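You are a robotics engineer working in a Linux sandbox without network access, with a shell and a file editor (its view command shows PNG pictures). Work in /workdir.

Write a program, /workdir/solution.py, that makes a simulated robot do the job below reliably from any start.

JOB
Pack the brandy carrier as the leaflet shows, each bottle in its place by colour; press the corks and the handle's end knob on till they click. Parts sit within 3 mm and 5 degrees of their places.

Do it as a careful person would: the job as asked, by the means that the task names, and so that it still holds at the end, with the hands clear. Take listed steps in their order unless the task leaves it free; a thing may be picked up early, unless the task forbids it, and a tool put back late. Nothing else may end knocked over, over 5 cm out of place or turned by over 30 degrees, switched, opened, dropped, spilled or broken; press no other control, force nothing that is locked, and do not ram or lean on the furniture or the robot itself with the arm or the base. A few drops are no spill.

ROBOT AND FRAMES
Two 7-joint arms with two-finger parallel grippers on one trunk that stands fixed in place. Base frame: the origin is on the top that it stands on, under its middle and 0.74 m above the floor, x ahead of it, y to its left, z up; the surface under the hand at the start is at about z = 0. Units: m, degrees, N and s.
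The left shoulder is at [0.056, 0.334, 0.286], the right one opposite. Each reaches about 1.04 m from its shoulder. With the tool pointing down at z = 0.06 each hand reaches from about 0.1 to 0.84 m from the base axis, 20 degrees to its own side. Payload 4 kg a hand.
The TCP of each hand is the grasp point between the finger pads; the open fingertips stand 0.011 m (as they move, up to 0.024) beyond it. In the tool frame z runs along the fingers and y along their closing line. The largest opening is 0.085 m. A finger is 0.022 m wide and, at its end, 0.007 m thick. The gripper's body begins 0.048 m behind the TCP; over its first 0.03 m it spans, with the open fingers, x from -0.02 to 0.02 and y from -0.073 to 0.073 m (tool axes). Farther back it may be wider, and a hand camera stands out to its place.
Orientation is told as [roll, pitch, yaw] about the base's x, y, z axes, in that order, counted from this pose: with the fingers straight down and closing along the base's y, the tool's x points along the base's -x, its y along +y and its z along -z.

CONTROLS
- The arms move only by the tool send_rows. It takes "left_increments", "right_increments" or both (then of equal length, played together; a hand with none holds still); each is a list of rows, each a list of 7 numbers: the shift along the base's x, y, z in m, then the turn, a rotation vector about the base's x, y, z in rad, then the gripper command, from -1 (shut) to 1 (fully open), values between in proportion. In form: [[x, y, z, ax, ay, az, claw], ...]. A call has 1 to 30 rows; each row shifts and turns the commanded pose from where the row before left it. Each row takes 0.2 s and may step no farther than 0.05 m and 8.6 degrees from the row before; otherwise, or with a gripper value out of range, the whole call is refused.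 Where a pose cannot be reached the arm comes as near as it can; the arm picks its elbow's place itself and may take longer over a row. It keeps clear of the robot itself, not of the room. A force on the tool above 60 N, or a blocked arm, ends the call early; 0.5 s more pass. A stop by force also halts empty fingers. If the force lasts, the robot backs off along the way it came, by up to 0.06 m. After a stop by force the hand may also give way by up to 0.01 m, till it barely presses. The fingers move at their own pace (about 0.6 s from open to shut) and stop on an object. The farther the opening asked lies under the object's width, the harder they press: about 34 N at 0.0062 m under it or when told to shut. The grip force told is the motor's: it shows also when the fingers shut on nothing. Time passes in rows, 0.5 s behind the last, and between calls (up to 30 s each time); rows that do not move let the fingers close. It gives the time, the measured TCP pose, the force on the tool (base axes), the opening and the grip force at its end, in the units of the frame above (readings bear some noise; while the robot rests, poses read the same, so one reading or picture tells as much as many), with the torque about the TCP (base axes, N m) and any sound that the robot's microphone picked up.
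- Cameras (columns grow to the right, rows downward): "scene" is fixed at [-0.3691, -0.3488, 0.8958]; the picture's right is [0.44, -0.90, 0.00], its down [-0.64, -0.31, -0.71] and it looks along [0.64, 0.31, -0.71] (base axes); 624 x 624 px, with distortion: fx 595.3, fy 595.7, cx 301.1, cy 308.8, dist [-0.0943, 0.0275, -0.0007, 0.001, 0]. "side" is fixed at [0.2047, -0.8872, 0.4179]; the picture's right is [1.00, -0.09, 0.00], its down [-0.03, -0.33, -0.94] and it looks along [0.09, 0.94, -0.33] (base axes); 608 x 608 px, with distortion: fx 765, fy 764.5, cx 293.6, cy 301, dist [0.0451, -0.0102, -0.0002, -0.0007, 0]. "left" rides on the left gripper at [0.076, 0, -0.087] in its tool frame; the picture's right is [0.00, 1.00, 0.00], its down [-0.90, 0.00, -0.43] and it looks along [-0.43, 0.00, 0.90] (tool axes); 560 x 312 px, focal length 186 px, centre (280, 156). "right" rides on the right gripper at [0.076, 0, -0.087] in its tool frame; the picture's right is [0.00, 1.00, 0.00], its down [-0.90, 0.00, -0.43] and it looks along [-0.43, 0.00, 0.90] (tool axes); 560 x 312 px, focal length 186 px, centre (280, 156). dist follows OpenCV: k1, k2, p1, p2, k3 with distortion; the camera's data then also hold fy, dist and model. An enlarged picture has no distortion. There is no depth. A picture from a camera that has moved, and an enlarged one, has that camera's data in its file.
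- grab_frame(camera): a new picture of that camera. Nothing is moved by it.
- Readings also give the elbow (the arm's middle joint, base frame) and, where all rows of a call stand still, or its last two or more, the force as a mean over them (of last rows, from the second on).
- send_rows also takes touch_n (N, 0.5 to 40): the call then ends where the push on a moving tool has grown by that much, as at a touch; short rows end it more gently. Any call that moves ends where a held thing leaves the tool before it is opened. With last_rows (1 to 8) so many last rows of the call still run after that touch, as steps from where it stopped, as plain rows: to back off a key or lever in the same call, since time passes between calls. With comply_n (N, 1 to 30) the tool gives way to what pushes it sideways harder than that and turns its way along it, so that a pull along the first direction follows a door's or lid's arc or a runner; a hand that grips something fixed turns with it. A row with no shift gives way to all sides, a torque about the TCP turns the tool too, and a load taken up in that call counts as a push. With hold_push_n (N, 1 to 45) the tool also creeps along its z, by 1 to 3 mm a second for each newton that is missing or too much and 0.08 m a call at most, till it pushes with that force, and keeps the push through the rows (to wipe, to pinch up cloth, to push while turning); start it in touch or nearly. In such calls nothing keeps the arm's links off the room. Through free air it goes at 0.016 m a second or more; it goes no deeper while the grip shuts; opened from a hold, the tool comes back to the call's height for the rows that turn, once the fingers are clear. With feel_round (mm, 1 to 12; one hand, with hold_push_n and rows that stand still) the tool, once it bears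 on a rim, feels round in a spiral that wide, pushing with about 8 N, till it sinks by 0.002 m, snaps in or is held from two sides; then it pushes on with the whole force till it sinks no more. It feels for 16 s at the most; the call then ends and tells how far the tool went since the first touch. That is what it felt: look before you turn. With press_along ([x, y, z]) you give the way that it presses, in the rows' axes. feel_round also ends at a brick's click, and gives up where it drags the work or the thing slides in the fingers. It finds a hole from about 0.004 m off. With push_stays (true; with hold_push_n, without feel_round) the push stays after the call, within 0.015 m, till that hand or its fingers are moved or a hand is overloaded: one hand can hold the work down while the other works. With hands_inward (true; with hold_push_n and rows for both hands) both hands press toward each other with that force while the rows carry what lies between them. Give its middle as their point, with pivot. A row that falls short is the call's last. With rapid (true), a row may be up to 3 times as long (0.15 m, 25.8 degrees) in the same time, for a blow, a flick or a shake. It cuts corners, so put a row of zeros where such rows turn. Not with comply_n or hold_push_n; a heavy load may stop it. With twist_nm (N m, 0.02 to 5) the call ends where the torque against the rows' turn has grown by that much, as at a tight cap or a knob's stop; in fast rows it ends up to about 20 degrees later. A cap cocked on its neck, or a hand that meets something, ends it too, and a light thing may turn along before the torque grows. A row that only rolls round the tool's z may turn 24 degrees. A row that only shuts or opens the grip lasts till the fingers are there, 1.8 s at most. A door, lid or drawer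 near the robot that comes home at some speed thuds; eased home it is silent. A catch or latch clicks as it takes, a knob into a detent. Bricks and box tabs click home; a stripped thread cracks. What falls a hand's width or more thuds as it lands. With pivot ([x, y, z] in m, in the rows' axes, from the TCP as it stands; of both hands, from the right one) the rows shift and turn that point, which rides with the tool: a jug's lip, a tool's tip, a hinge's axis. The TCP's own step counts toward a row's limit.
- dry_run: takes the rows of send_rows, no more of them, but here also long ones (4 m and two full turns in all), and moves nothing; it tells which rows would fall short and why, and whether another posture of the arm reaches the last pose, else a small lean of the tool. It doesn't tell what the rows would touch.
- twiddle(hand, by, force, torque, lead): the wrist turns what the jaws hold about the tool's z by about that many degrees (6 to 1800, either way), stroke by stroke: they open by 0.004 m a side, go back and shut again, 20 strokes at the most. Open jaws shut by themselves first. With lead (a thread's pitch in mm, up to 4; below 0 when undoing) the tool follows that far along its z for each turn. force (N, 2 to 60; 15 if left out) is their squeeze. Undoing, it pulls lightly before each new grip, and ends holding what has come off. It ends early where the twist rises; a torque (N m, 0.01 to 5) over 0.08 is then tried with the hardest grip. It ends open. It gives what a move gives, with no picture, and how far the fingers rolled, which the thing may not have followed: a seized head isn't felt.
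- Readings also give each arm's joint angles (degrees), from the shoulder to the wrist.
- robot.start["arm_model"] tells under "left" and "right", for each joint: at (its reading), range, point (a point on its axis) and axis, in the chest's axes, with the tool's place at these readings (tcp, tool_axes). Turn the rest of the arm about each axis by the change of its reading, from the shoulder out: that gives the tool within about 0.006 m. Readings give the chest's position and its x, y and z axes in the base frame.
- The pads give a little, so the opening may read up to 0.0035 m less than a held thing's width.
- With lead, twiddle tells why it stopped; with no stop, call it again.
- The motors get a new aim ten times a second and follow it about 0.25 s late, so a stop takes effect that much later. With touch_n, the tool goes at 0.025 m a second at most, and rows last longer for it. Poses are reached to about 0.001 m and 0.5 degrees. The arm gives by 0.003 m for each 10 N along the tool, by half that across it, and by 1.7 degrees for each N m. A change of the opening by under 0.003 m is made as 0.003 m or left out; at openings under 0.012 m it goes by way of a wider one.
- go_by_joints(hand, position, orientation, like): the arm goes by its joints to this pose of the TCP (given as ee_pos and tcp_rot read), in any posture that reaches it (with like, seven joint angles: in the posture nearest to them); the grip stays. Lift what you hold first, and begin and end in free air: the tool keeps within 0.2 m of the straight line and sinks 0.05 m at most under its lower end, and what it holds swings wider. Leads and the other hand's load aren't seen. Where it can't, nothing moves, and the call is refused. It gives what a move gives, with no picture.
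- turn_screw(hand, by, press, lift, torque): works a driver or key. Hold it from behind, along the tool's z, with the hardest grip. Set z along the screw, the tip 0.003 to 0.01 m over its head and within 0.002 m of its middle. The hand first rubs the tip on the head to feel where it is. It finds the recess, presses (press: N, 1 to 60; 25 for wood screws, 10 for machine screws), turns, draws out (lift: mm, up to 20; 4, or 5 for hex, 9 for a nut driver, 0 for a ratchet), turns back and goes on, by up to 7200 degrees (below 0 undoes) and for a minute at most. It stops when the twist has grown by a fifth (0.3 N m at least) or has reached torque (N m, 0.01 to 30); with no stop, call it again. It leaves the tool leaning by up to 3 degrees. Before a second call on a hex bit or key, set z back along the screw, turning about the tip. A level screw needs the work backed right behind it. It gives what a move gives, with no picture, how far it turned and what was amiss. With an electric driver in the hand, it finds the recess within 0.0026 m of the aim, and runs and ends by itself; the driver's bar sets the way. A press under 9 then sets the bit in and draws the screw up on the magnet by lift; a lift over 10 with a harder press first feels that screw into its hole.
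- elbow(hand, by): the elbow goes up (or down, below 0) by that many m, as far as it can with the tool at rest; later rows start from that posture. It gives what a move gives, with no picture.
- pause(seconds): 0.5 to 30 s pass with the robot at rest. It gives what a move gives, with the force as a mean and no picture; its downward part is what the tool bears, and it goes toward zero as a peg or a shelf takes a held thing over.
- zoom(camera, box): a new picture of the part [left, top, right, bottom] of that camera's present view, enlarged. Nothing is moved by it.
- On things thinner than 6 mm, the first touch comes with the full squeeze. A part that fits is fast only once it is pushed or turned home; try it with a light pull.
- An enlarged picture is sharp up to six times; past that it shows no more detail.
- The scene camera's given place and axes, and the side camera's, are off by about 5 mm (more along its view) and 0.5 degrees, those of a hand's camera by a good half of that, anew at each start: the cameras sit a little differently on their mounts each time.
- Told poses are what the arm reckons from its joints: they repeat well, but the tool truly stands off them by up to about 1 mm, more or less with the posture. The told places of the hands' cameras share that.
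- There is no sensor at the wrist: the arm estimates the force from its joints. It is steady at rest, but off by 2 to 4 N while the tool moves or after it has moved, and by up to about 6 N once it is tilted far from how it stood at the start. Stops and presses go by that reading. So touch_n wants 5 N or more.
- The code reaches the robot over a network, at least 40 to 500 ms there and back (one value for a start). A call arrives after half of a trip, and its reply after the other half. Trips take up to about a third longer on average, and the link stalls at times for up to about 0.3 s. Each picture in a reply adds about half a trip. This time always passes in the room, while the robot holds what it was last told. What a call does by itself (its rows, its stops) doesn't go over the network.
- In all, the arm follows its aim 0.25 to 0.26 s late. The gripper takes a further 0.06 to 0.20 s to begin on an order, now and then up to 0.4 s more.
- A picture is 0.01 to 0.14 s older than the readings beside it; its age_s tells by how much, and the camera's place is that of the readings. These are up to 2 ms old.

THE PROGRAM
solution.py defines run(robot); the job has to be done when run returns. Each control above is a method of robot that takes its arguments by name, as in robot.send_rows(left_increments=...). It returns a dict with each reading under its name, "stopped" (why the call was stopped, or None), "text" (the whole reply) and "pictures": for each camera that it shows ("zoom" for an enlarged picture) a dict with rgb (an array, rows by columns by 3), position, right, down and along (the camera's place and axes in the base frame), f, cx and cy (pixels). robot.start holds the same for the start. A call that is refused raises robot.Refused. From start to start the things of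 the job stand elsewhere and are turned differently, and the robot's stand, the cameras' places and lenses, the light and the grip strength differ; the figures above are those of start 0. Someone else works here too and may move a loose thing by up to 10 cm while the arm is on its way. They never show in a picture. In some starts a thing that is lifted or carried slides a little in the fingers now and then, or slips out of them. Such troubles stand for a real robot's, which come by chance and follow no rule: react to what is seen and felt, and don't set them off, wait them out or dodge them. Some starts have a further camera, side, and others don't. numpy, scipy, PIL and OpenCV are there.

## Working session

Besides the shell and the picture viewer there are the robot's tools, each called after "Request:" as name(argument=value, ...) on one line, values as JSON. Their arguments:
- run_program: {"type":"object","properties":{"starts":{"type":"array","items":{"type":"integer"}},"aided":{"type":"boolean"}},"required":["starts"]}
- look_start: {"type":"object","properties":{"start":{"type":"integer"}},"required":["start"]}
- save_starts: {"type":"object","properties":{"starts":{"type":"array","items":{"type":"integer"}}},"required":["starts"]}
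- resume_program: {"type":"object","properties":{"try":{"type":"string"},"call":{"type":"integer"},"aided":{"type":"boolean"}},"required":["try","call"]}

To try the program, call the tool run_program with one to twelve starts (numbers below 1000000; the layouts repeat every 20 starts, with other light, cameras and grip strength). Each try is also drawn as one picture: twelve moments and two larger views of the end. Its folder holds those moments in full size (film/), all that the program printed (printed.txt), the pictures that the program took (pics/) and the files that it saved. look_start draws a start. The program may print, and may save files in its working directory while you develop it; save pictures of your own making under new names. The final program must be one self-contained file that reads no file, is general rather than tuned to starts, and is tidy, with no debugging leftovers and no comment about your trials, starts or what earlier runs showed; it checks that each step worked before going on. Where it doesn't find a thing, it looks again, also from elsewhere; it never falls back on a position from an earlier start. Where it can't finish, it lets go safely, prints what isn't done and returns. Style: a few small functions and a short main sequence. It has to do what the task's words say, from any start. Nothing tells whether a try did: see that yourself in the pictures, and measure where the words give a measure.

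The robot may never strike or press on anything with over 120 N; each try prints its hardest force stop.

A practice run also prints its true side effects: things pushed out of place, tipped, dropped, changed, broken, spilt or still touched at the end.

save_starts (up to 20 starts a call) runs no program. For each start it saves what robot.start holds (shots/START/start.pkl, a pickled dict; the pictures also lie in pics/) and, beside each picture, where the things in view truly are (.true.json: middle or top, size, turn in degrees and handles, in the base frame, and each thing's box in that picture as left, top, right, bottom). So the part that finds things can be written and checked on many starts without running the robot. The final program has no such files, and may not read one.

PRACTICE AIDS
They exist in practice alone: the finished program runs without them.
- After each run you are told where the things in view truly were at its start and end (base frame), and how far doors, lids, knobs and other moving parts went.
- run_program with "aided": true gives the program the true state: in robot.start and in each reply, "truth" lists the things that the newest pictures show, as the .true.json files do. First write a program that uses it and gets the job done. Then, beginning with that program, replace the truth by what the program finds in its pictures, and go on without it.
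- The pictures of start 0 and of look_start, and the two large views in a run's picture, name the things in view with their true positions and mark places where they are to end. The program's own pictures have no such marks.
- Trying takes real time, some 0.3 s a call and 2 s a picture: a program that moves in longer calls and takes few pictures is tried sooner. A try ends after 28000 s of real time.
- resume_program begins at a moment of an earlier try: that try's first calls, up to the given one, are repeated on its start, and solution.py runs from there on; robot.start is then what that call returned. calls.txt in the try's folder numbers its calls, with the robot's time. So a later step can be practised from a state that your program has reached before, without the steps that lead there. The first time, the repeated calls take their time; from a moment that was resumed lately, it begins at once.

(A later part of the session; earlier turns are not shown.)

```bash
cd /workdir; cat src/p1*.py src/p2*.py src/p3*.py
```

```text
"""Packs the brandy carrier: divider cards, bottles, corks, handle rod and end knob.

Lengths are in mm and angles in degrees; a pose is a 4 x 4 matrix. Things are found by their
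colours in views from above, and placed exactly by fitting their outlines to enlarged pictures.
"""
import copy
import functools
import itertools
from collections import namedtuple

import cv2
import numpy as np
from scipy.optimize import least_squares
from scipy.spatial.transform import Rotation


class Trouble(Exception):
    """A step did not go as planned."""


# ---------------------------------------------------------------- poses


def shift(x=0.0, y=0.0, z=0.0):
    pose = np.eye(4)
    pose[:3, 3] = x, y, z
    return pose


def turn(x=0.0, y=0.0, z=0.0):
    """The pose turned by this rotation vector."""
    pose = np.eye(4)
    pose[:3, :3] = cv2.Rodrigues(np.radians([x, y, z]).astype(float))[0]
    return pose


def nudge(six):
    """The pose for a shift and a rotation vector."""
    return shift(*six[:3]) @ turn(*six[3:])


def difference(start, end):
    """The shift and the rotation vector, in base axes, that lead from one pose to the other."""
    rotation = Rotation.from_matrix(end[:3, :3] @ start[:3, :3].T)
    return np.r_[end[:3, 3] - start[:3, 3], rotation.as_rotvec(degrees=True)]


def apply(pose, points):
    return np.asarray(points) @ pose[:3, :3].T + pose[:3, 3]


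def inverse(pose):
    return np.linalg.inv(pose)


def length(vectors):
    return np.linalg.norm(vectors, axis=-1)


def unit(vectors):
    return vectors / (length(vectors)[..., None] + 1e-9)


def cross(a, b):
    return np.array([a[1] * b[2] - a[2] * b[1], a[2] * b[0] - a[0] * b[2], a[0] * b[1] - a[1] * b[0]])


def bearing(vector):
    return np.degrees(np.arctan2(vector[1], vector[0]))


def wrap(angle):
    return (angle + 180) % 360 - 180


def pointing(heading, tilt=0.0):
    """The tool pointing down, its camera toward heading; with tilt the fingers lead that way."""
    return turn(z=heading) @ turn(x=180) @ turn(y=tilt)


# ---------------------------------------------------------------- shapes


def span(x, y, z):
    """A box, as its lowest and highest corner, from its ranges; a single r stands for -r..r."""
    return np.array([(-r, r) if np.isscalar(r) else sorted(r) for r in (x, y, z)], float).T


def grid(*axes):
    return np.array(list(itertools.product(*axes)), float)


def ring(radius, z, count=32):
    angles = np.linspace(0, 2 * np.pi, count + 1)
    return np.c_[radius * np.cos(angles), radius * np.sin(angles), np.full(count + 1, z)]


def rectangle(x, y, z):
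    (x0, y0, _), (x1, y1, _) = span(x, y, 0)
    return np.array([[x0, y0, z], [x1, y0, z], [x1, y1, z], [x0, y1, z], [x0, y0, z]])


def frame(x, y, z):
    """The edges of a box."""
    low, high = (rectangle(x, y, level) for level in z)
    return [low, high, *np.stack([low[:4], high[:4]], axis=1)]


class Shape:
    """A solid of boxes and of a profile [(radius, z), ...] turned about z.
    Its edges (polylines) and its colours ({colour: points}) show a camera where it is."""

    def __init__(self, boxes=(), profile=(), edges=(), colours=None):
        self.boxes, self.edges, self.colours = list(boxes), list(edges), colours
        self.cones = [(low, high) for low, high in zip(profile, profile[1:]) if high[1] > low[1]]
        corners = np.concatenate(self.boxes + [span(r, r, (z, z)) for r, z in profile])
        self.bounds = np.array([corners.min(axis=0), corners.max(axis=0)])
        self.middle, self.corners = self.bounds.mean(axis=0), grid(*self.bounds.T)
        self.size = length(self.bounds[1] - self.bounds[0])

    def distance(self, points):
        """Roughly how far the points lie outside the solid (inside: below 0)."""
        gaps = [np.maximum(low - points, points - high) for low, high in self.boxes]
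        radius, z = length(points[:, :2]), points[:, 2]
        for (r0, z0), (r1, z1) in self.cones:
            gaps.append(np.c_[radius - np.interp(z, (z0, z1), (r0, r1)), np.maximum(z0 - z, z - z1)])
        return np.min([length(np.maximum(gap, 0)) + np.minimum(gap.max(axis=1), 0) for gap in gaps], axis=0)

    def skin(self, spacing):
        """Points all over the surface."""
        points = []
        for low, high in self.boxes:
            block = grid(*(np.linspace(a, b, int((b - a) / spacing) + 2) for a, b in zip(low, high)))
            points.append(block[((block == low) | (block == high)).any(axis=1)])
        for low, high in self.cones:
            for radius, z in np.linspace(low, high, int((high[1] - low[1]) / spacing) + 2):
                points.append(ring(radius, z, int(2 * np.pi * radius / spacing) + 4))
        return np.concatenate(points)

    def outline(self, eye):
        """Points on the edges and on the contours seen from eye, and the lines' directions there."""
        lines = list(self.edges)
        for (r0, z0), (r1, z1) in self.cones:
            cosine = (r0 + (r1 - r0) * (eye[2] - z0) / (z1 - z0)) / length(eye[:2])
            for side in (-1, 1) if abs(cosine) < 1 else ():
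                spin = turn(z=bearing(eye) + side * np.degrees(np.arccos(cosine)))
                lines.append(apply(spin, [[r0, 0, z0], [r1, 0, z1]]))
        spacing = np.clip(self.size / 60, 0.8, 3)
        pieces = [np.linspace(a, b, int(length(b - a) / spacing) + 2)
                  for line in lines for a, b in zip(line, line[1:])]
        starts, ends = np.concatenate([p[:-1] for p in pieces]), np.concatenate([p[1:] for p in pieces])
        return (starts + ends) / 2, unit(ends - starts)


class Thing:
    """A shape that stands somewhere."""

    def __init__(self, shape, pose):
        self.shape, self.pose = shape, pose

    def middle(self):
        return apply(self.pose, self.shape.middle)

    def distance(self, points, most):
        """How far the points lie from the thing, told up to `most`."""
        corners = apply(self.pose, self.shape.corners)
        gaps = np.full(points.shape[:-1], float(most))
        near = np.flatnonzero(gaps.size and cv2.inRange(points.reshape(1, -1, 3), corners.min(axis=0) - most, corners.max(axis=0) + most))
        if len(near):
            gaps.flat[near] = np.minimum(self.shape.distance(apply(inverse(self.pose), points.reshape(-1, 3)[near])), most)
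        return gaps


# ---------------------------------------------------------------- the parts, the room and the hand

FLOOR, RIM, POST_TOP, HOLE = 8, 58, 169, 152    # heights in the carrier; its plum logo faces -y
SIDES = (-1, 1)

CARRIER = Shape(
    boxes=[span(74, 49.4, (0, FLOOR)), span(66, 1.5, (0, RIM))]
    + [span(74, (43.5 * s, 49.4 * s), (0, RIM)) for s in SIDES]
    + [span((66 * s, 74 * s), 49.4, (0, RIM)) for s in SIDES]
    + [span((66 * s, 74 * s), 14, (0, POST_TOP)) for s in SIDES],
    edges=frame(74, 49.4, (0, RIM)) + [rectangle(66, 43.5, RIM), rectangle(66, 1.5, RIM)]
    + [edge for s in SIDES for edge in frame((66 * s, 74 * s), 14, (RIM, POST_TOP))[1:]]
    + [apply(shift(z=HOLE) @ turn(y=90), ring(6.7, x, 20)) for x in (-74, -66, 66, 74)],
    colours={"wood": np.r_[grid((-66, -22, 22, 66), (-43, 0, 43), (8, 52)), grid((-70, 70), (0,), (90, 125, 160))]})
HALF_CARD = np.array([(0, 1.5, 25), (1.8, 1.5, 25), (1.8, 1.5, 5), (5, 1.5, 0), (42, 1.5, 0), (43, 1.5, 4),
                      (43, 1.5, 50), (0, 1.5, 50)])
CARD = Shape(boxes=[span(43, 1.5, (0, 50))],
             edges=[*(HALF_CARD * (s, t, 1) for s in SIDES for t in SIDES),
                    *(grid((43 * s,), np.linspace(-1.2, 1.2, 16), (50,)) for s in SIDES)],
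             colours={"card": grid((-39, -24, -8, 8, 24, 39), (0,), (4, 25, 46)),
                      "not card": np.r_[grid((-50, 50), (0,), (4, 25, 46)), grid((-39, -13, 13, 39), (0,), (-7, 57))]})
BOTTLE = Shape(profile=[(20, 0), (20.2, 22), (20.2, 70), (20, 77), (18.5, 82), (10.7, 96.5), (10.6, 118)],
               edges=[ring(20.2, 22), ring(20.2, 70), ring(18.5, 82), ring(10.7, 112), ring(10.6, 118)],
               colours={"label": np.r_[ring(16, 30, 8), ring(16, 60, 8), ring(12, 85, 8), [[0, 0, 100]]]})
CORK = Shape(profile=[(4.5, 0), (6.8, 4), (7, 14.5), (11.85, 14.5), (11.85, 25)],
             edges=[ring(4.5, 0, 16), ring(11.85, 14.5), ring(11.85, 25)],
             colours={"brown": np.r_[ring(9, 16, 5), ring(8, 23, 4)]})
KNOB = Shape(profile=[(10.85, 0), (10.85, 19), (8, 22)], edges=[ring(10.85, 0), ring(6.9, 0), ring(10.85, 19), ring(8, 22)],
             colours={"brown": np.r_[ring(6, 5, 6), ring(6, 16, 6)]})
ROD = Shape(profile=[(8, 0), (11, 3), (11, 20), (6, 20), (6, 179), (4.4, 181)],
            edges=[ring(8, 0), ring(11, 3), ring(11, 20), ring(6, 179, 72), ring(4.4, 181, 16)],
            colours={"brown": ring(5, 10, 4), "wood": grid((0,), (0,), range(30, 180, 12))})

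# The fixed rail that offers rod and knob, the stand of the cards and the plate beside them.
RACK = Shape(
    boxes=[span(x, y, (-30, top)) for x, y, top in (
        (19, (-85, 185), 8), (19, (-58, -48), 24), (19, (60, 70), 24), (19, (155, 173), 17),
        *(((-133, -30), between, 18) for between in ((55, 75), (75, 125), (125, 145))), ((-257, -171), (42, 178), 18))],
    colours={"dark": np.r_[grid((-14, 14), range(-70, 180, 30), (8,)), grid((-120, -45), (100,), (18,)),
                           grid((-250, -214, -178), (48, 85, 135, 172), (18,))],
             "wood": np.r_[grid((0,), range(-60, 90, 20), (26,)), grid((-110, -81, -52), (75, 125), (45,))]})
LEAFLET_LEAN = turn(y=30)
LEAFLET = Shape(boxes=[span((-6, 10), 215, (-5, 302)), span((0, 110), 180, (0, 200))],
                colours={"wood": np.r_[grid((0,), (-175, -150, -120, -92), (16, 44, 72)),
                                       grid((0,), (140, 2, -134), (112, 202)), [[0, 2, 30]]]})

SHOULDER = np.array([60, 330, 286])
ROOM = [Thing(Shape(boxes=[span(2000, 2000, (-100, 0))]), shift()),
        Thing(Shape(boxes=[span((-145, 75), 34, (70, 120))], profile=[(52, 0), (52, 100), (24, 100), (24, 900)]), shift()),
        *(Thing(Shape(profile=[(50, 0), (50, 200), (75, 200), (75, 340)]), shift(60, 330 * s)) for s in SIDES)]

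# The hand camera's nominal place in the tool frame, and edges of the open hand in its view.
CAMERA = shift(76.2, 0.1, -86.7) @ turn(y=-25.48) @ turn(z=90)
HAND_EDGES = np.array([
    [[-10.8, 42.5, -24.5], [-10.7, 42.5, 3.5]], [[-5, 42.5, 11.2], [5, 42.5, 11.2]],
    [[10.5, 45, 8.5], [10.5, 49.3, 8.5]], [[11, 44.5, -26], [11, 48.3, -26]],
    [[11.15, 49, -22], [11.15, 49, -2]], [[7.1, 55.85, -21], [7.15, 55.8, -11]],
    [[-20.5, 46.95, -25.95], [-19.7, 37.45, -37.15]], [[9.6, 8.2, -47.65], [9.6, 14.4, -47.65]],
    [[10, 6.65, -48.2], [10, 0.85, -49.8]], [[10.5, 15.3, -49.25], [10.5, 15.35, -51.5]]])
OPEN_HAND = Shape(boxes=[span(1, 1, 1)], edges=[*HAND_EDGES, *HAND_EDGES * [1, -1, 1]])
WRIST = Shape(boxes=[span(20, 38, (-80, -48)), span((66, 100), 16, (-118, -84)), span((30, 80), 8, (-135, -105)),
                     span((0, 82), 47, (-185, -140)), span((-62, -30), 25, (-138, -88))],
              profile=[(48, -340), (48, -140), (42, -135), (40, -75)])


def fingertip(opening):
    """How far the fingertips stand beyond the TCP."""
    return min(np.sqrt(57.2 ** 2 - (opening / 2 - 4.9) ** 2) - 32, 24.5)


def fingers(opening):
    """The two fingers with their links, in the tool frame."""
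    half, tip = opening / 2, fingertip(opening)
    knuckle = [np.interp(opening, (0, 42.5, 85), values) for values in ((55.2, 60.8, 62.1), (-63.5, -73.8, -87.3))]
    sections = [(x, half + y0, half + y1, tip + z0, tip + z1) for x, y0, y1, z0, z1 in
                ((11, 0, 7, -38, 0), (7.5, 0, 13.5, -38, -17), (20, 1, 14, -60, -39), (14, 7, 26, -58, -42))]
    sections += [(14, y - 5.5, y + 5.5, z - 5.5, z + 5.5) for y, z in np.linspace((half + 25.7, tip - 51), knuckle, 7)]
    sections += [(14, 14, knuckle[0] - 6, -90, knuckle[1])]
    return Shape(boxes=[span(x, (s * y0, s * y1), (z0, z1)) for x, y0, y1, z0, z1 in sections for s in SIDES])


@functools.lru_cache
def hand_points(opening):
    """Points all over the hand, with the room that each wants round it."""
    near, far = fingers(opening).skin(6), WRIST.skin(16)
    points = np.r_[near, far]
    return points, np.interp(-points[:, 2], (40, 50, 110, 200), (0, 2, 2, 8))


# ---------------------------------------------------------------- how each kind of part is handled

HALF_TURNS = [shift(), turn(z=180)]
ANY_TURN = [turn(z=angle) for angle in range(0, 360, 15)]
ALONG_Y = turn(z=90) @ turn(y=90)       # as rod and knob lie on the rail

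Hold = namedtuple("Hold", "drawback width pose")


def hold(drawback, width, place, tilt=0, depth=0, aside=0):
    """A way to hold a part: the tool leans by tilt, and its fingertips reach `depth` past this place on the part."""
    return Hold(drawback, width, place @ pointing(0, tilt) @ shift(aside, 0, depth - fingertip(width)))


def tilted(*tilts):
    return [turn(y=tilt) for tilt in tilts]


def resting(shape, rest, spacing=20):
    """The poses, one for each heading, in which the shape stands over the origin when it is turned by `rest`."""
    pose = rest @ shift(*-shape.middle)
    pose = shift(z=-apply(pose, shape.skin(6))[:, 2].min()) @ pose
    alike = shape.cones and abs(rest[2, 2]) > 0.999
    return [turn(z=heading) @ pose for heading in np.arange(0, 360, 360 if alike else spacing)]


def lying_anyhow(shape):
    """Poses over the origin that sample all the ways in which the shape may lean."""
    spacing = min(1300 // shape.size, 22.5)
    return [pose for tilt in np.arange(0, 181, spacing) for spin in np.arange(0, 1 if shape.cones else 180, spacing)
            for pose in resting(shape, turn(y=tilt) @ turn(z=spin), spacing / max(np.sin(np.radians(tilt)), 0.1))]


# holds:  how the fingers may take it, and slack: how much wider they like to come for it;
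# spins:  turns that leave it the same, and rests: those in which it rests on the table;
# above:  its pose, counted from its seat, from where it comes down;
# legs:   the runs of such poses that lead it home, each of them aimed anew;
# beyond: how far past its seat it is pushed to feel it, and short: how far before its seat it may stop;
# clicks: whether it is then pressed on; hands: those that may put it in.
Kind = namedtuple("Kind", "shape holds slack spins rests above legs beyond short clicks hands",
                  defaults=((), 6, 4, False, ("left", "right")))

CORNER_FIRST = [shift(x, 0, z) @ turn(y=tilt)
                for x, z, tilt in ((-2, 58, 3), (-2, 50, 3), (2, 49.5, 3), (2.5, 44, 3), (2, 38, 0), (2, 0, 0))]
KINDS = {
    "carrier": Kind(CARRIER, [hold(0, 8, shift(70 * s, 0, 142) @ turn(z=90 * t)) for s in SIDES for t in SIDES],
                    24, [shift()], (), shift(z=30)),
    "card": Kind(CARD, [*(hold(abs(tilt - 15) / 15, 3, shift(x, 0, 40), tilt, 8)
                          for x, tilt in ((-20, 15), (-19, 20), (-18, 25), (20, -15), (18, -25))),
                        *(hold(4, 3, shift(-19 * s, 0, z), tilt * s, 4) for z, tilt in ((45, 45), (5, 135)) for s in SIDES),
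                        *(hold(4, 50, shift(-22 * s, 0, 25) @ turn(x=90 * t), tilt * s, depth)
                          for tilt, depth in ((0, 2.5), (45, -7)) for s in SIDES for t in SIDES)],
                 24, HALF_TURNS, [turn(x=90), *tilted(0, 90)], shift(z=176), [CORNER_FIRST]),
    "bottle": Kind(BOTTLE, [*(hold(((tilt - 5) / 25) ** 2, 21.2, shift(z=108), tilt, 10 - abs(tilt) / 8)
                              for tilt in range(-40, 41, 10)),
                            *(hold(3, 40.4, shift(z=58), tilt * s, 10) for tilt in (45, 90) for s in SIDES)],
                   24, ANY_TURN, tilted(0, 90), shift(z=176), [[shift(z=58), shift()]]),
    "cork": Kind(CORK, [*(hold(((tilt - 8) / 25) ** 2, 24, shift(z=20), tilt, 7 - abs(tilt) / 11)
                          for tilt in (-45, *range(-40, 41, 10), 45)),
                        *(hold(2, 24, shift(z=20), tilt * s, 5) for tilt in (65, 90) for s in SIDES),
                        *(hold(2, 24, shift(z=20), 135 * s, 0.5, -6 * s) for s in SIDES)],
                 24, ANY_TURN, tilted(0, 64.3, 90, 180), shift(z=71), [[shift(z=20), shift()]], short=7, clicks=True),
    "rod": Kind(ROD, [*(hold(abs(tilt + 120) / 20 + (7 - depth) / 2, 22, shift(z=8.5 - depth / 2), tilt, depth)
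                        for depth in (7, 4) for tilt in (-120, -115, -110)),
                      *(hold(4, 12, shift(z=z), 90 * s, 4) for z in (50, 85, 120) for s in SIDES)],
                24, HALF_TURNS, tilted(91.8), shift(43, 0, -171),
                [[shift(z=-z) for z in leg] for leg in ((171, 153), (153, 120, 90, 60, 31), (31, 13), (13, 0))],
                beyond=0, hands=("right",)),
    "knob": Kind(KNOB, [hold(abs(tilt - 90) / 15, 22, shift(z=13.5), tilt * s, max(4.5 - abs(tilt - 90) / 8, 2))
                        for tilt in (90, 82, 75, 45, 135) for s in SIDES],
                 12, ANY_TURN, tilted(90, 0, 180), shift(43, 0, 22), [[shift(z=22), shift()]],
                 beyond=2, clicks=True, hands=("left",))}


class Part(Thing):
    """A part of the job, with its seat on the part that takes it. Its pose is None while it is not known."""

    def __init__(self, name, base=None, seat=None):
        self.name, self.kind, self.base, self.seat = name, KINDS[name.split()[-1]], base, seat
        super().__init__(self.kind.shape, None)
        self.colours = {name.split()[0] if colour == "label" else colour: points
                        for colour, points in self.shape.colours.items()}
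        self.rests = [pose for rest in self.kind.rests for pose in resting(self.shape, rest)]
        self.packed = self.clicked = False
        self.home = None        # where it was last taken from
        self.handler = None     # the arm that put it in, and that tool's pose counted from its seat

    def goal(self):
        return self.base.pose @ self.seat

    def way_in(self):
        """The direction in which it goes home."""
        return self.goal()[:3, 2] * -np.sign(self.kind.legs[0][0][2, 3])

    def done(self):
        return self.packed and self.clicked >= self.kind.clicks


def leaflet_steps(carrier):
    """The parts in the leaflet's order: cards, back row, front row, corks, rod, knob."""
    cells = zip(("red", "black", "blue", "purple", "yellow", "green"), grid((22.5, -22.5), (-45, 0, 45)))
    bottles = [Part(f"{colour} bottle", carrier, shift(x, y, FLOOR)) for colour, (y, x) in cells]
    return [*(Part(f"{side} card", carrier, shift(22.5 * s, 0, FLOOR) @ turn(z=90))
              for side, s in zip(("left", "right"), SIDES)),
            *bottles,
            *(Part(f"{bottle.name}'s cork", bottle, shift(z=105.5)) for bottle in bottles),
            Part("handle rod", carrier, shift(94.5, 0, HOLE) @ turn(y=-90)),
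            Part("end knob", carrier, shift(-74, 0, HOLE) @ turn(y=-90))]


# ---------------------------------------------------------------- fitting outlines to pictures


class View:
    """A picture with the pose of its camera and the hand that may hide part of it."""

    def __init__(self, picture, pose, hand=()):
        self.rgb, self.pose, self.hand = picture["rgb"], pose, list(hand)
        self.focal, self.centre = picture["f"], np.array([picture["cx"], picture["cy"]]) - 0.5
        self.size = np.array(self.rgb.shape[1::-1])
        self.lab = cv2.cvtColor(self.rgb.astype(np.float32) / 255, cv2.COLOR_RGB2Lab)

    def pixels(self, points):
        local = apply(inverse(self.pose), points)
        return self.centre + self.focal * local[..., :2] / np.maximum(local[..., 2:], 1)

    def shows(self, points, things):
        """Which points lie in the picture, with none of the things in front of them."""
        pixels = self.pixels(points)
        shown = ((pixels > 2) & (pixels < self.size - 3)).all(axis=1)
        toward = self.pose[:3, 3] - points
        steps = np.minimum(np.arange(1.5, length(toward).max(), 2), np.maximum(length(toward)[:, None] - 45, 1.5))
        rays = points[:, None] + unit(toward)[:, None] * steps[..., None]
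        for thing in things:
            shown[shown] = (thing.distance(rays[shown], 0) > -0.2).all(axis=1)
        return shown


def sample(image, pixels):
    return cv2.remap(image, pixels.astype(np.float32), None, cv2.INTER_LINEAR)


class Trace:
    """The visible outline of a thing in one view, and the picture's edges near it."""

    def __init__(self, view, thing, others):
        points, directions = thing.shape.outline(apply(inverse(thing.pose), view.pose[:3, 3]))
        shown = view.shows(apply(thing.pose, points), [thing, *others, *view.hand])
        self.view, self.points, self.directions = view, points[shown], directions[shown]
        depth = length(apply(thing.pose, self.points) - view.pose[:3, 3])
        self.scale = np.median(depth) / view.focal if shown.any() else 1    # mm a pixel

    def project(self, pose):
        return self.view.pixels(apply(pose, self.points))

    def normals(self, pose):
        along = self.view.pixels(apply(pose, self.points + 0.1 * self.directions)) - self.project(pose)
        return unit(along[:, ::-1] * [1, -1])

    def match(self, pose_for, amounts, changes, blur):
        """How well the outline lies on edges after each of these small changes of the amounts."""
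        pixels, normals = self.project(pose_for(amounts)), self.normals(pose_for(amounts)).astype(np.float32)
        slopes = np.array([self.project(pose_for(amounts + step)) - pixels for step in 0.1 * np.eye(6)]) / 0.1
        sigma = max(blur / self.scale, 1)
        image = cv2.GaussianBlur(self.view.lab, (0, 0), sigma)
        down, right = (2.5 * sigma * part for part in np.gradient(image, axis=(0, 1)))
        tensor = np.dstack([(right * right).sum(2), 2 * (right * down).sum(2), (down * down).sum(2)])
        found = sample(tensor, pixels + np.tensordot(changes, slopes, 1))
        across = np.einsum("kni,ni->kn", found, normals[:, [0, 0, 1]] * normals[:, [0, 1, 1]])
        contrast = np.sqrt(np.maximum(across, 0))
        return (contrast / (contrast + 20)).sum(axis=1)

    def latch(self, pose, window):
        """Notes the sharpest edge within `window` of each point."""
        pixels, self.across = self.project(pose), self.normals(pose)
        reach = int(window / self.scale) + 2
        steps = np.arange(-reach - 1, reach + 2)
        strips = sample(cv2.GaussianBlur(self.view.lab, (0, 0), 0.9),
                        pixels[:, None] + self.across[:, None] * steps[:, None])
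        contrast = length(strips[:, 2:] - strips[:, :-2])
        before, peak, after = contrast[:, :-2], contrast[:, 1:-1], contrast[:, 2:]
        rating = peak * ((peak >= before) & (peak > after)) * (1 - 0.6 * (steps[2:-2] / reach) ** 2)
        best = np.arange(len(pixels)), rating.argmax(axis=1)
        fraction = (before - after)[best] / np.minimum(2 * (before + after - 2 * peak)[best], -1e-6)
        self.edges = pixels + self.across * (steps[2:-2][best[1]] + np.clip(fraction, -0.5, 0.5))[:, None]
        self.found = rating[best] > 2.5

    def misses(self, pose):
        """How far the points are from their edges, in mm."""
        return (((self.project(pose) - self.edges) * self.across).sum(axis=1) * self.scale)[self.found]


def fit(thing, views, play, pivot=None, others=(), tolerance=0.2):
    """The pose that lays the thing's outline on the views' edges, and the share of it that then does.
    It may have shifted along and turned about the pivot's axes (or its own) by the six amounts of play."""
    pivot = thing.pose if pivot is None else pivot
    local = inverse(pivot) @ thing.pose

    def pose_for(amounts):
        return pivot @ nudge(amounts * play) @ local

    def trace(amounts):
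        traces = [Trace(view, Thing(thing.shape, pose_for(amounts)), others) for view in views]
        return [trace for trace in traces if len(trace.points) > 8]

    random, amounts = np.random.default_rng(0), np.zeros(6)
    traces = trace(amounts)
    for share in (1, 0.4, 0.15) if traces else ():
        tries = share * random.uniform(-1, 1, (2500, 6)) * random.uniform(0.4, 1, (2500, 1)) * np.sign(play)
        score = sum(trace.match(pose_for, amounts, tries, share * max(play[:3]) / 5) for trace in traces)
        amounts = amounts + tries[np.argmax(score * (1 - 0.02 * length(amounts + tries) ** 2))]
    traces = trace(amounts)
    if not traces:
        return thing.pose, 0
    count = sum(len(trace.points) for trace in traces)

    def residuals(values):
        misses = np.concatenate([trace.misses(pose_for(values)) for trace in traces]) / tolerance
        return np.r_[misses / (1 + misses ** 2) ** 0.35 * np.sqrt(80 / count), 2 * values]

    for window in (1.2, 0.8, 0.5):
        for trace in traces:
            trace.latch(pose_for(amounts), window)
        amounts = least_squares(residuals, amounts, max_nfev=8).x
    hits = sum((np.abs(t.misses(pose_for(amounts))) < 0.2 + 0.5 * t.scale).sum() for t in traces)
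    return pose_for(amounts), hits / count
```

```bash
cd /workdir; cat src/p4*.py src/p5*.py
```

```text
# ---------------------------------------------------------------- finding things by colour

TABLE = span((-80, 780), (-600, 740), 0)    # where things are sought,
CELL, BORDER = 4, 65                        # on a raster of such cells, with so many more all round
LEVELS = 0, 8, 18, RIM                      # heights of all that a part may fall on


def colour_masks(rgb):
    """Which pixels have which colour, with the table taken as white."""
    rgb = rgb.astype(np.float32)
    bright, spread = rgb.max(axis=2), np.ptp(rgb, axis=2)
    pale = (spread < 0.2 * bright) & (bright >= np.median(bright))
    white = np.median(rgb[pale], axis=0) if pale.any() else np.float32(190)
    hue, saturation, value = cv2.split(cv2.cvtColor(rgb / white, cv2.COLOR_RGB2HSV))

    def hues(low, high, least_saturation=0.33, least_value=0.1):
        return ((hue - low) % 360 < high - low) & (saturation > least_saturation) & (value > least_value)

    grey = (saturation < 0.35) | (np.abs(hue - 225) < 40)
    return {"red": hues(-20, 12), "brown": hues(14, 29.5), "wood": hues(28.5, 42), "yellow": hues(43, 60, 0.55, 0.4),
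            "green": hues(90, 150), "blue": hues(200, 230, 0.55, 0.35), "purple": hues(250, 300),
            "dark": grey & (value < 0.58), "black": value < 0.25, "card": hues(24, 38), "not card": ~hues(24, 38)}


class Survey:
    """Views of the table from several sides, in which things are sought by colour outside what is known."""

    def __init__(self, views, known, area=TABLE):
        self.views, self.masks, self.layers = views, [colour_masks(view.rgb) for view in views], {}
        self.corner, self.cells = area[0, :2], (np.ptp(area, axis=0)[:2] // CELL).astype(int)
        self.open = [np.ones(view.rgb.shape[:2], np.float32) for view in views]
        for view, pixels in zip(views, self.open):
            for thing in view.hand + known:
                self.paint_out(thing, view, pixels)

    @staticmethod
    def paint_out(thing, view, pixels):
        shape = thing.shape
        for piece in [Shape(boxes=[box]) for box in shape.boxes] + [Shape(profile=cone) for cone in shape.cones]:
            points = apply(thing.pose, piece.skin(15))
            points = points[apply(inverse(view.pose), points)[:, 2] > 20]
            if len(points):
                hull = cv2.convexHull(view.pixels(points).round().astype(np.int32))
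                cv2.fillConvexPoly(pixels, hull, 0)
                cv2.polylines(pixels, [hull], True, 0, 2)

    def layer(self, colour, z):
        """For each cell at this height, about the share of the views that see the colour there."""
        (x, y), sums = self.corner - CELL * BORDER, 0
        plane = np.array([[CELL, 0, x], [0, CELL, y], [0, 0, z], [0, 0, 1]])
        for view, masks, pixels in zip(self.views, self.masks, self.open):
            lens = np.array([[view.focal, 0, view.centre[0]], [0, view.focal, view.centre[1]], [0, 0, 1]])
            sums += cv2.warpPerspective(np.dstack([masks[colour] * pixels, pixels]), lens @ inverse(view.pose)[:3] @ plane,
                                        self.cells + 2 * BORDER, flags=cv2.INTER_LINEAR | cv2.WARP_INVERSE_MAP)
        return sums[..., 0] / (sums[..., 1] + 1)

    def rank(self, colours, poses):
        """Each of the poses shifted over the area to where the coloured points fit best, and how well; the best first."""
        finds = []
        for pose in poses:
            total = []
            for colour, points in colours.items():
                for x, y, z in np.round(apply(pose, points) / CELL).astype(int).tolist():
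                    if (colour, z) not in self.layers:
                        self.layers[colour, z] = self.layer(colour, z * CELL)
                    total.append(self.layers[colour, z][BORDER + y:, BORDER + x:][:self.cells[1], :self.cells[0]])
            _, score, _, cell = cv2.minMaxLoc(cv2.GaussianBlur(sum(total) / len(total), (0, 0), 0.7))
            finds.append((shift(*self.corner + CELL * np.array(cell)) @ pose, score))
        return sorted(finds, key=lambda found: -found[1])

    def find(self, name, shape, poses, least):
        pose, score = self.rank(shape.colours, poses)[0]
        if score < least:
            raise Trouble(f"the {name} is not to be seen")
        return pose


# ---------------------------------------------------------------- the arms

UPPER_ARM, FOREARM, HAND = 420.8, 314.3, 309.7


def off_shoulder(tool):
    """The tool's pose, moved aside as far as the nearer shoulder needs at that height."""
    away = tool[:2, 3] - SHOULDER[:2] * (1, np.sign(tool[1, 3]))
    return shift(*unit(away) * max(np.interp(tool[2, 3], (130, 230), (70, 145)) - length(away), 0)) @ tool


def raised(tool, *heights):
    return [off_shoulder(shift(z=height) @ tool) for height in heights]


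class Arm:
    """One arm with its gripper and its hand camera."""

    def __init__(self, robot, side):
        self.robot, self.side, self.sign = robot, side, 1 if side == "left" else -1
        self.shoulder = SHOULDER * [1, self.sign, 1]
        self.rest = shift(260, 490 * self.sign, 380) @ pointing(40 * self.sign, 10)
        self.camera = CAMERA            # where the camera truly sits on the tool
        self.bias = np.zeros(3)         # the camera's reckoning of the TCP less the arm's
        self.lift = 0                   # what its reckoning of heights lacks
        self.claw, self.heard = 1, ""
        self.part = self.hold = None    # the part in the fingers and how it was taken
        self.grasp = None               # its pose in the tool frame
        self.mishaps = []               # poses at which something went wrong
        self.note(robot.start)

    def note(self, reply):
        self.reply, self.opening = reply, 1000 * self.read("grip_width", reply)
        self.pose = shift(*1000 * self.read("ee_pos", reply) + self.bias)
        self.pose[:3, :3] = Rotation.from_euler("xyz", self.read("tcp_rot", reply), degrees=True).as_matrix()
        self.pose = self.pose @ turn(y=180)
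        self.load()

    def read(self, name, reply=None):
        return np.array((reply or self.reply)[f"{self.side}_{name}"])

    def hand(self):
        return [Thing(fingers(self.opening), self.pose), Thing(WRIST, self.pose)]

    def load(self):
        """The part in the fingers, placed where the hand now is."""
        if self.part is None:
            return []
        self.part.pose = self.pose @ self.grasp
        return [self.part]

    def posture(self, pose):
        """The elbow's place and the wrist's three angles, with the elbow straight above; None out of reach."""
        wrist = apply(pose, [0, 0, -HAND])
        ray = wrist - self.shoulder
        reach = length(ray)
        if not 270 < reach < 715:
            return None
        rise = np.arcsin(ray[2] / reach) + np.arccos((UPPER_ARM ** 2 + reach ** 2 - FOREARM ** 2) / (2 * UPPER_ARM * reach))
        facing = turn(z=bearing(ray))
        elbow = self.shoulder + apply(facing, [UPPER_ARM * np.cos(rise), 0, UPPER_ARM * np.sin(rise)])
        forearm, side, x, z = unit(wrist - elbow), facing[:3, 1], pose[:3, 0], pose[:3, 2]
        hinge = unit(cross(forearm, z))
        angles = np.degrees([np.arctan2(cross(side, hinge) @ forearm, side @ hinge), np.arccos(forearm @ z),
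                             np.arctan2(x @ hinge, x @ cross(z, hinge))])
        return (elbow, angles) if abs(angles[0]) < 90 and 15 < angles[1] < 111 and abs(angles[2]) < 160 else None

    def strain(self, pose):
        """How awkward the pose is for the arm; infinite out of reach, or unless the fingers close about level and from above."""
        posture = self.posture(pose) if abs(pose[2, 1]) < 0.3 and pose[2, 2] < -0.66 else None
        if posture is None:
            return np.inf
        reach = length(apply(pose, [0, 0, -HAND]) - self.shoulder)
        across = min(self.sign * pose[1, 3], 0)
        return (np.sum(((posture[1] - [0, 65, 0]) / [65, 48, 130]) ** 4) + ((reach - 492) / 195) ** 8
                + (across / 200) ** 2 + (pose[2, 1] / 0.07) ** 2
                + sum(4 * np.exp(-length(difference(pose, bad) / np.repeat([100, 25], 3)) ** 2) for bad in self.mishaps))

    def polar(self, pose):
        """The wrist's bearing and range from the shoulder, the TCP's height, and the tool's heading and tilt."""
        ray = apply(pose, [0, 0, -HAND]) - self.shoulder
        heading, tilt = bearing(pose[:2, 1]) + 90, bearing([-pose[2, 2], pose[2, 0]])
        return np.array([bearing(ray), length(ray[:2]), pose[2, 3], wrap(heading - bearing(ray)), tilt])

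    def arc(self, start, end, height, detour=None):
        """Level poses at this height that swing round the shoulder from above start to above end;
        with a detour, at that range."""
        corners = np.linspace(self.polar(start), self.polar(end), 4)
        if detour:
            corners[1:3, 0], corners[1:3, 1] = corners[::3, 0], detour
        steps = [np.linspace(a, b, int(np.max(np.abs(b - a) / [3, 25, np.inf, 7, 6])) + 2)[1:]
                 for a, b in zip(corners, corners[1:])]
        poses = [shift(*self.shoulder) @ turn(z=angle) @ shift(reach) @ pointing(heading, tilt) @ shift(z=HAND)
                 for angle, reach, _, heading, tilt in np.concatenate([corners[:1], *steps])]
        return [off_shoulder(shift(z=height - pose[2, 3]) @ pose) for pose in poses]

    def follow(self, poses, step=35, against=None, **options):
        """Moves through the poses in straight rows of `step` at most, and the arm `against` the opposite way.
        Tells why it stopped early, if it did."""
        changes = []
        for start, end in zip([self.pose, *poses], poses):
            change = difference(start, end)
            count = int(max(length(change[:3]) / step, length(change[3:]) / 8)) + 1
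            changes += [np.r_[change[:3] / 1000, np.radians(change[3:])] / count] * count
        movers = [(self, 1)] + [(against, -1)] * bool(against)
        for first in range(0, len(changes), 30):
            reply = self.robot.send_rows(**options, **{
                f"{arm.side}_increments": [[*sign * change, arm.claw] for change in changes[first:first + 30]]
                for arm, sign in movers})
            for arm, _ in movers:
                arm.note(reply)
            self.heard += reply["text"].partition("heard:")[2]
            if reply["stopped"] or "out of reach" in reply["text"]:
                return reply["stopped"] or "out of reach"
        return None

    def move(self, poses, **options):
        reason = self.follow(poses, **options)
        if reason:
            raise Trouble(f"the {self.side} hand stopped on its way: {reason}")

    def grip(self, opening):
        self.claw = min(opening / 42.5 - 1, 1)
        self.follow([self.pose])

    def grips(self):
        """Whether the fingers stand as wide as the part that they should hold."""
        return self.part is not None and max(self.hold.width - 3.5, 1.2) < self.opening < self.hold.width + 1.5

    def raise_elbow(self):
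        """Brings the elbow back up if it has wandered to the side."""
        posture = self.posture(self.pose)
        if posture is None or length(posture[0] - 1000 * self.read("elbow")) > 90:
            self.note(self.robot.elbow(hand=self.side, by=0.2))

    def unwind(self):
        """Rises and goes to the rest pose by the joints, so that the elbow stands straight above again."""
        self.follow(raised(self.pose, self.rest[2, 3] - self.pose[2, 3]))
        angles = Rotation.from_matrix((self.rest @ turn(y=180))[:3, :3]).as_euler("xyz", degrees=True)
        self.note(self.robot.go_by_joints(hand=self.side, position=list(self.rest[:3, 3] / 1000),
                                          orientation=list(angles), like=[-40, -15, 0, 110, 0, 75, 0]))

    def view(self, box=None):
        """A new picture from the hand camera, or of a part of its view, enlarged."""
        if box is None:
            picture = self.robot.grab_frame(camera=self.side)["pictures"][self.side]
        else:
            picture = self.robot.zoom(camera=self.side, box=[int(edge) for edge in box])["pictures"]["zoom"]
        told = shift(*1000 * np.array(picture["position"]) + [0, 0, self.lift])
        told[:3, :3] = Rotation.from_matrix(np.c_[picture["right"], picture["down"], picture["along"]]).as_matrix()
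        self.pose = told @ inverse(CAMERA)
        self.bias = self.pose[:3, 3] - 1000 * self.read("ee_pos")
        self.load()
        return View(picture, self.pose @ self.camera, self.hand())

    def look_at(self, thing):
        """A picture enlarged to the thing."""
        local = apply(inverse(self.pose @ self.camera) @ thing.pose, thing.shape.skin(20))
        pixels = np.clip(186.2 * local[:, :2] / np.maximum(local[:, 2:], 1), [-280, -156], [280, 156])
        low, high, full = pixels.min(axis=0) - 14, pixels.max(axis=0) + 14, np.array([280, 156])
        half = full * np.clip(np.max((high - low) / 2 / full), 1 / 6, 1)
        middle = full + np.clip((low + high) / 2, half - full, full - half)
        return self.view(np.r_[middle - half, middle + half])

    def calibrate(self, views):
        """Finds where the camera sits on the tool, from pictures of the open fingers."""
        views = [View(dict(rgb=v.rgb, f=v.focal, cx=v.centre[0] + 0.5, cy=v.centre[1] + 0.5), shift()) for v in views]
        tool = inverse(CAMERA)
        for play in (10, 3):
            tool, share = fit(Thing(OPEN_HAND, tool), views, [play] * 3 + [1.2] * 3, tolerance=0.04)
        self.camera = inverse(tool)
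        return share
```

```bash
cd /workdir; cat src/p6*.py
```

```text
# ---------------------------------------------------------------- what stands where

LOGO = grid(range(-14, 15, 4), (-49.6,), range(16, 41, 4))
YAWS = [turn(z=angle) for angle in range(0, 180, 4)]


class Scene:
    """What is known to stand where."""

    def __init__(self):
        self.rack, self.leaflet, self.carrier = Thing(RACK, None), Thing(LEAFLET, None), Part("carrier")
        self.parts = leaflet_steps(self.carrier)
        self.rod, self.knob = self.parts[-2:]

    def things(self, *but):
        things = *ROOM, self.rack, self.leaflet, self.carrier, *self.parts
        return [thing for thing in things if thing.pose is not None and thing not in but]

    def place(self, part, pose):
        """Notes the part's pose, and with it that of all that is packed on it."""
        part.pose = pose
        for other in self.parts:
            if other.packed and other.base is part:
                self.place(other, other.goal())

    def refit(self, part, views, *plays, pivot=None, least=0.4):
        """Corrects the part's pose from these views, if they show it there. A later, wider play must fit clearly better."""
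        fits = [fit(part, views, play, pivot, self.things(part, ROOM[0])) for play in plays]
        pose, share = fits[np.argmax([share - 0.1 * index for index, (_, share) in enumerate(fits)])]
        if share >= least:
            self.place(part, pose)
        return share >= least

    def gap(self, part, pose):
        """How far the part would float above all else in this pose; below 0, how deep it would be sunk in something."""
        skin = apply(pose, part.shape.skin(6))
        return min(thing.distance(skin, 12).min() for thing in self.things(part))

    def survey(self, part, views, area=TABLE):
        """The views without the known things that the part could be taken for."""
        return Survey(views, self.things(part, ROOM[0], self.carrier if part.shape is BOTTLE else self.rack), area)

    def likely(self, part, survey, poses):
        """These poses where the part's colours fit best and something bears it, and how well they fit; the best first."""
        ranking = survey.rank(part.colours, [shift(z=level) @ pose for pose in poses for level in LEVELS])
        yield from itertools.islice(((pose, score) for pose, score in ranking if -12 < self.gap(part, pose) < 5), 40)

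    def find_loose(self, part, views):
        """Roughly finds a loose part, its usual way up unless another fits clearly better."""
        survey = self.survey(part, views)
        usual = survey.rank(part.colours, resting(part.shape, part.kind.rests[0]))[0]
        other = next(self.likely(part, survey, part.rests), usual)
        pose, score = other if other[1] > (1.1 + (25 / part.shape.size) ** 2) * usual[1] else usual
        part.pose = pose if score > 0.2 else None

    def recognise(self, part, views):
        """Tells from close views how the part lies near its noted place; forgets that place if it is not there."""
        reach, others = part.shape.size / 2 + 25, self.things(part, ROOM[0])
        survey = self.survey(part, views, part.middle() + span(reach, reach, 0))

        def rate(guess, play):
            pose, share = fit(Thing(part.shape, guess), views, play, shift(*apply(guess, part.shape.middle)), others)
            shown = np.mean([view.shows(apply(pose, part.shape.skin(6)), others + view.hand) for view in views])
            return share * min(shown / 0.6, 1) * (abs(self.gap(part, pose)) < 7), pose

        found, least = None, 0.5
        for guesses, play in ((self.likely(part, survey, part.rests), (10, 10, 1, 0, 0, 12)),
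                              ([(part.pose, 1)], (8, 8, 6, 4, 4, 4)),
                              (self.likely(part, survey, lying_anyhow(part.shape)), (8, 8, 8, 12, 12, 12))):
            share, pose = max((rate(guess, play) for guess, _ in guesses), key=lambda rated: rated[0], default=(0, None))
            self.dbg = round(float(share), 2), round(float(least), 2)
            if share > least:
                found, least = pose, share + 0.04
            if least > 0.86:
                break
        part.pose = found

    def find_fixtures(self, views):
        """Finds the rack with the parts that it offers, the carrier and the leaflet in views from above."""
        rack = Survey(views, ROOM[1:]).find("rack", RACK, [shift()], 0.4)
        self.rack.pose = rack @ shift(y=-3)
        offered = shift(-81, 72, 4), shift(-81, 122, 4), shift(0, -93.5, 26) @ ALONG_Y, shift(0, 152, 23.5) @ ALONG_Y
        for part, place in zip([*self.parts[:2], self.rod, self.knob], offered):
            part.pose = rack @ place
        self.carrier.pose = Survey(views, self.things(ROOM[0], self.carrier)).find("carrier", CARRIER, YAWS, 0.35)
        leans = [turn(z=angle) @ LEAFLET_LEAN for angle in range(-60, 91, 4)]
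        self.leaflet.pose = Survey(views, self.things(ROOM[0])).find("leaflet", LEAFLET, leans, 0.15)

    def take_stock(self, views, but=None):
        """Finds the carrier, the loose bottles and corks and whatever is lost in views from above."""
        if self.leaflet.pose is None:
            self.find_fixtures(views)
        for part in self.parts:
            if part.shape in (BOTTLE, CORK) and not part.packed and part is not but:
                part.pose = None
        packed = [part for part in self.parts if part.packed]
        pose = Survey(views, self.things(ROOM[0], self.carrier, *packed)).find("carrier", CARRIER, YAWS, 0.35)
        self.place(self.carrier, pose if pose[:3, 0] @ self.carrier.pose[:3, 0] > 0 else pose @ turn(z=180))
        self.refit(self.carrier, views, (8, 8, 0, 0, 0, 8), least=0.2)
        for part in sorted(self.parts, key=lambda part: (part.shape is not BOTTLE, -part.shape.size)):
            if part.pose is None:
                self.find_loose(part, views)

    def face_logo(self, view):
        """Turns the carrier's frame so that -y is the side with the logo, if the view tells which that is."""
        masks = colour_masks(view.rgb)
        for near, far in itertools.permutations(HALF_TURNS):
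            points = apply(self.carrier.pose @ near, LOGO)
            if view.shows(points, self.things() + view.hand).mean() > 0.8:
                purple, wood = (sample(masks[colour].astype(np.float32), view.pixels(points)[None]).mean()
                                for colour in ("purple", "wood"))
                if purple > 0.2 or wood > 0.85:
                    self.carrier.pose = self.carrier.pose @ (near if purple > 0.2 else far)
                    return True
        return False


# ---------------------------------------------------------------- planning grips and ways

RELEASE_BY = 10     # how much wider than a part the fingers stand to leave it

Move = namedtuple("Move", "cost arm hold spin goal", defaults=[None] * 4)


def room(cloud, poses, things, most):
    """How much room the cloud of points has from each of the things at these poses, told up to `most`."""
    points = np.concatenate([apply(pose, cloud[0]) for pose in poses])
    margins = np.tile(cloud[1], len(poses))
    return np.array([min((thing.distance(points, most + margins.max()) - margins).min(), most) for thing in things])


def easiest(arm, choices, opening, things):
    """Of lists of poses, each left upward from its last, the one with the least strain, crowding and hindered sight;
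    as its cost and its index."""
    best, cloud = (np.inf, None), hand_points(round(opening))
    for strain, index in sorted((max(map(arm.strain, poses)), index) for index, poses in enumerate(choices)):
        if strain >= best[0]:
            break
        *_, last = poses = choices[index]
        gaps = room(cloud, poses + raised(last, 15, 35, 65, 110), things, 12)
        sight = np.linspace(apply(last, CAMERA[:3, 3]), apply(last, [12, 0, 0]), 30)
        cost = (strain + 3 * np.sum((1 - gaps / 12) ** 2) + 6 * np.sum(np.maximum(1 - gaps / 4, 0))
                + 3 * any(thing.distance(sight, 3).min() < 3 for thing in things))
        if gaps.min() > 0.5 and cost < best[0]:
            best = cost, index
    return best


def route(arm, start, end, things, part=None, hold=None):
    """Poses that lead the hand and its load up, across and down, at the lowest height that clears the things."""
    points, margins = hand_points(round(arm.opening if part is None else hold.width))
    if part is not None:
        points = np.r_[points, apply(inverse(hold.pose), part.shape.skin(10))]
    cloud = points, np.r_[margins, np.zeros(len(points) - len(margins))]
    least = max(min(start[2, 3], end[2, 3]), 210 if part is None else min(end[2, 3], 310))
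    for height, detour in itertools.product(np.arange(least, 460, 20), (None, 300, 420, 540)):
        poses = arm.arc(start, end, height, detour)
        if all(map(arm.posture, poses)) and room(cloud, poses, things, 15).min() >= 14:
            return [poses[0], *poses, poses[-1], end]
    return None


def least_costs(starts, ends):
    """From each of the starts to each of the ends, the cost of the best hold that suits both."""
    return np.array([[min((picks[key][0] + puts[key][0] for key in picks if key in puts), default=np.inf)
                      for puts in ends] for picks in starts])


class Planner:
    """Chooses the arm, the hold and the place for the next move of a part."""

    def __init__(self, scene, arms, part):
        self.arms, self.part, self.things = arms, part, scene.things(part)
        self.picks = self.standing(part.pose)

    def reaches(self, places, arms, slack):
        """For each arm and hold that can have the part at these places: the cost, the part's spin, and the places."""
        kind, found = self.part.kind, {}
        for number, hold in enumerate(kind.holds):
            choices = [[off_shoulder(place @ spin @ hold.pose) for place in places] for spin in kind.spins]
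            for arm in arms:
                cost, index = easiest(arm, choices, hold.width + slack, self.things)
                if index is not None:
                    found[arm, number] = cost + hold.drawback / 2, kind.spins[index], places
        return found

    def standing(self, pose):
        return self.reaches([shift(z=height) @ pose for height in (180, 45, 0)], self.arms, self.part.kind.slack)

    def seated(self, goal):
        kind = self.part.kind
        places = [goal @ place for place in (kind.above, *itertools.chain(*kind.legs), shift())]
        return self.reaches(places, [arm for arm in self.arms if arm.side in kind.hands], RELEASE_BY)

    def link(self, picks, puts):
        """The cheapest move that joins one of the picks to one of the puts."""
        for key in sorted((key for key in picks if key in puts), key=lambda key: picks[key][0] + puts[key][0]):
            arm, hold = key[0], self.part.kind.holds[key[1]]
            (cost, turned, starts), (more, spin, ends) = picks[key], puts[key]
            pick, put = starts[-1] @ turned @ hold.pose, ends[0] @ spin @ hold.pose
            if route(arm, arm.rest, pick, self.things) and route(arm, pick, put, self.things, self.part, hold):
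                return Move(cost + more, arm, hold._replace(pose=turned @ hold.pose), spin @ inverse(turned), ends[-1])
        return Move(np.inf)

    def free_places(self):
        """Poses in which the part could rest for a while, on free spots that both arms reach."""
        spots = grid(range(240, 621, 40), range(-280, 321, 40), (10,))
        gaps = np.min([thing.distance(spots, 130) for thing in self.things[1:]], axis=0)
        costs = 6 * (1 - gaps / 130) ** 2 + length((spots - (400, 0, 10)) / 250) ** 2
        for _ in range(4):
            x, y, _ = spot = spots[costs.argmin()]
            costs[length(spots - spot) < 120] = np.inf
            for rest in self.part.kind.rests:
                if rest[2, 2] == 1 or abs(rest[2, 2]) < 0.1:
                    yield from (shift(x, y, 3) @ pose for pose in resting(self.part.shape, rest, 45))

    def move_to(self, goal):
        """The move to the goal; or the first of several by way of free places, where no one hold suits both ends."""
        picks, puts = self.picks, self.seated(goal)
        best = self.link(picks, puts)
        if best.cost >= 6 + sum(min((end[0] for end in ends.values()), default=np.inf) for ends in (picks, puts)):
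            stops = [self.standing(place) for place in self.free_places()]
            onward, between = least_costs(stops, [puts])[:, 0], least_costs(stops, stops)
            for _ in range(2):
                onward = np.minimum(onward, (between + onward).min(axis=1) + 12)
            for index in np.argsort(least_costs([picks], stops)[0] + onward)[:6]:
                first = self.link(picks, stops[index])
                if first.cost + onward[index] < best.cost:
                    best = first._replace(cost=first.cost + onward[index])
        if best.cost == np.inf:
            raise Trouble(f"there is no room to move the {self.part.name}")
        return best

    def way_out(self):
        """The shift that takes a low part from where no hold suits it into the open, without running into anything."""
        part, skin = self.part, apply(self.part.pose, self.part.shape.skin(8))
        rest = shift(*part.middle()[:2]) @ min(part.rests, key=lambda rest: length(difference(rest, part.pose)[3:]))

        def gaps(points, steps):
            return room((points, np.zeros(len(points))), [shift(*step) for step in steps], self.things[1:], 40)

        least = np.minimum(gaps(skin, [(0, 0, 0)]), 0) - 2
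        steps = [step for reach in (40, 80, 130) for step in ring(reach, 0, 24)[1:]
                 if (gaps(skin, np.linspace(step / 12, step, 12)) > least).all()]
        if not steps or skin[:, 2].max() > 95:
            raise Trouble(f"there is no room round the {part.name}")
        steps.sort(key=lambda step: length(step) / 8 - gaps(skin * (1, 1, 0), [step]).min())
        return next((step for step in steps if self.standing(shift(*step) @ rest)), steps[0])


def working_spot(scene, arms):
    """A free place for the carrier, its logo toward the robot, that leaves the hands most room for what follows."""
    things, skin = scene.things(scene.carrier, ROOM[0]), CARRIER.skin(15)

    def crowding(pose):
        gaps = np.array([thing.distance(apply(pose, skin), 110).min() for thing in things])
        return (2 * np.sum((1 - gaps / 110) ** 3) + 4 * np.sum(np.maximum(1 - gaps / 40, 0)) + 1000 * (gaps.min() < 12)
                + length((pose[:2, 3] - (380, 70)) / (150, 300)) ** 2)

    def effort(pose):
        trial, total = copy.deepcopy(scene), 0
        trial.carrier.pose = pose
        for part, real in zip(trial.parts, scene.parts):
            if real.pose is not None and real.shape not in (BOTTLE, CORK):
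                planner = Planner(trial, arms, part)
                total += min(planner.link(planner.picks, planner.seated(part.goal())).cost, 25)
            part.pose = part.goal()
        return total

    spots = sorted((shift(x, y) @ turn(z=-90) for x, y in grid(range(280, 541, 20), range(-140, 321, 20))), key=crowding)
    return min(spots[:24:2], key=lambda pose: crowding(pose) + effort(pose) / 2)
```

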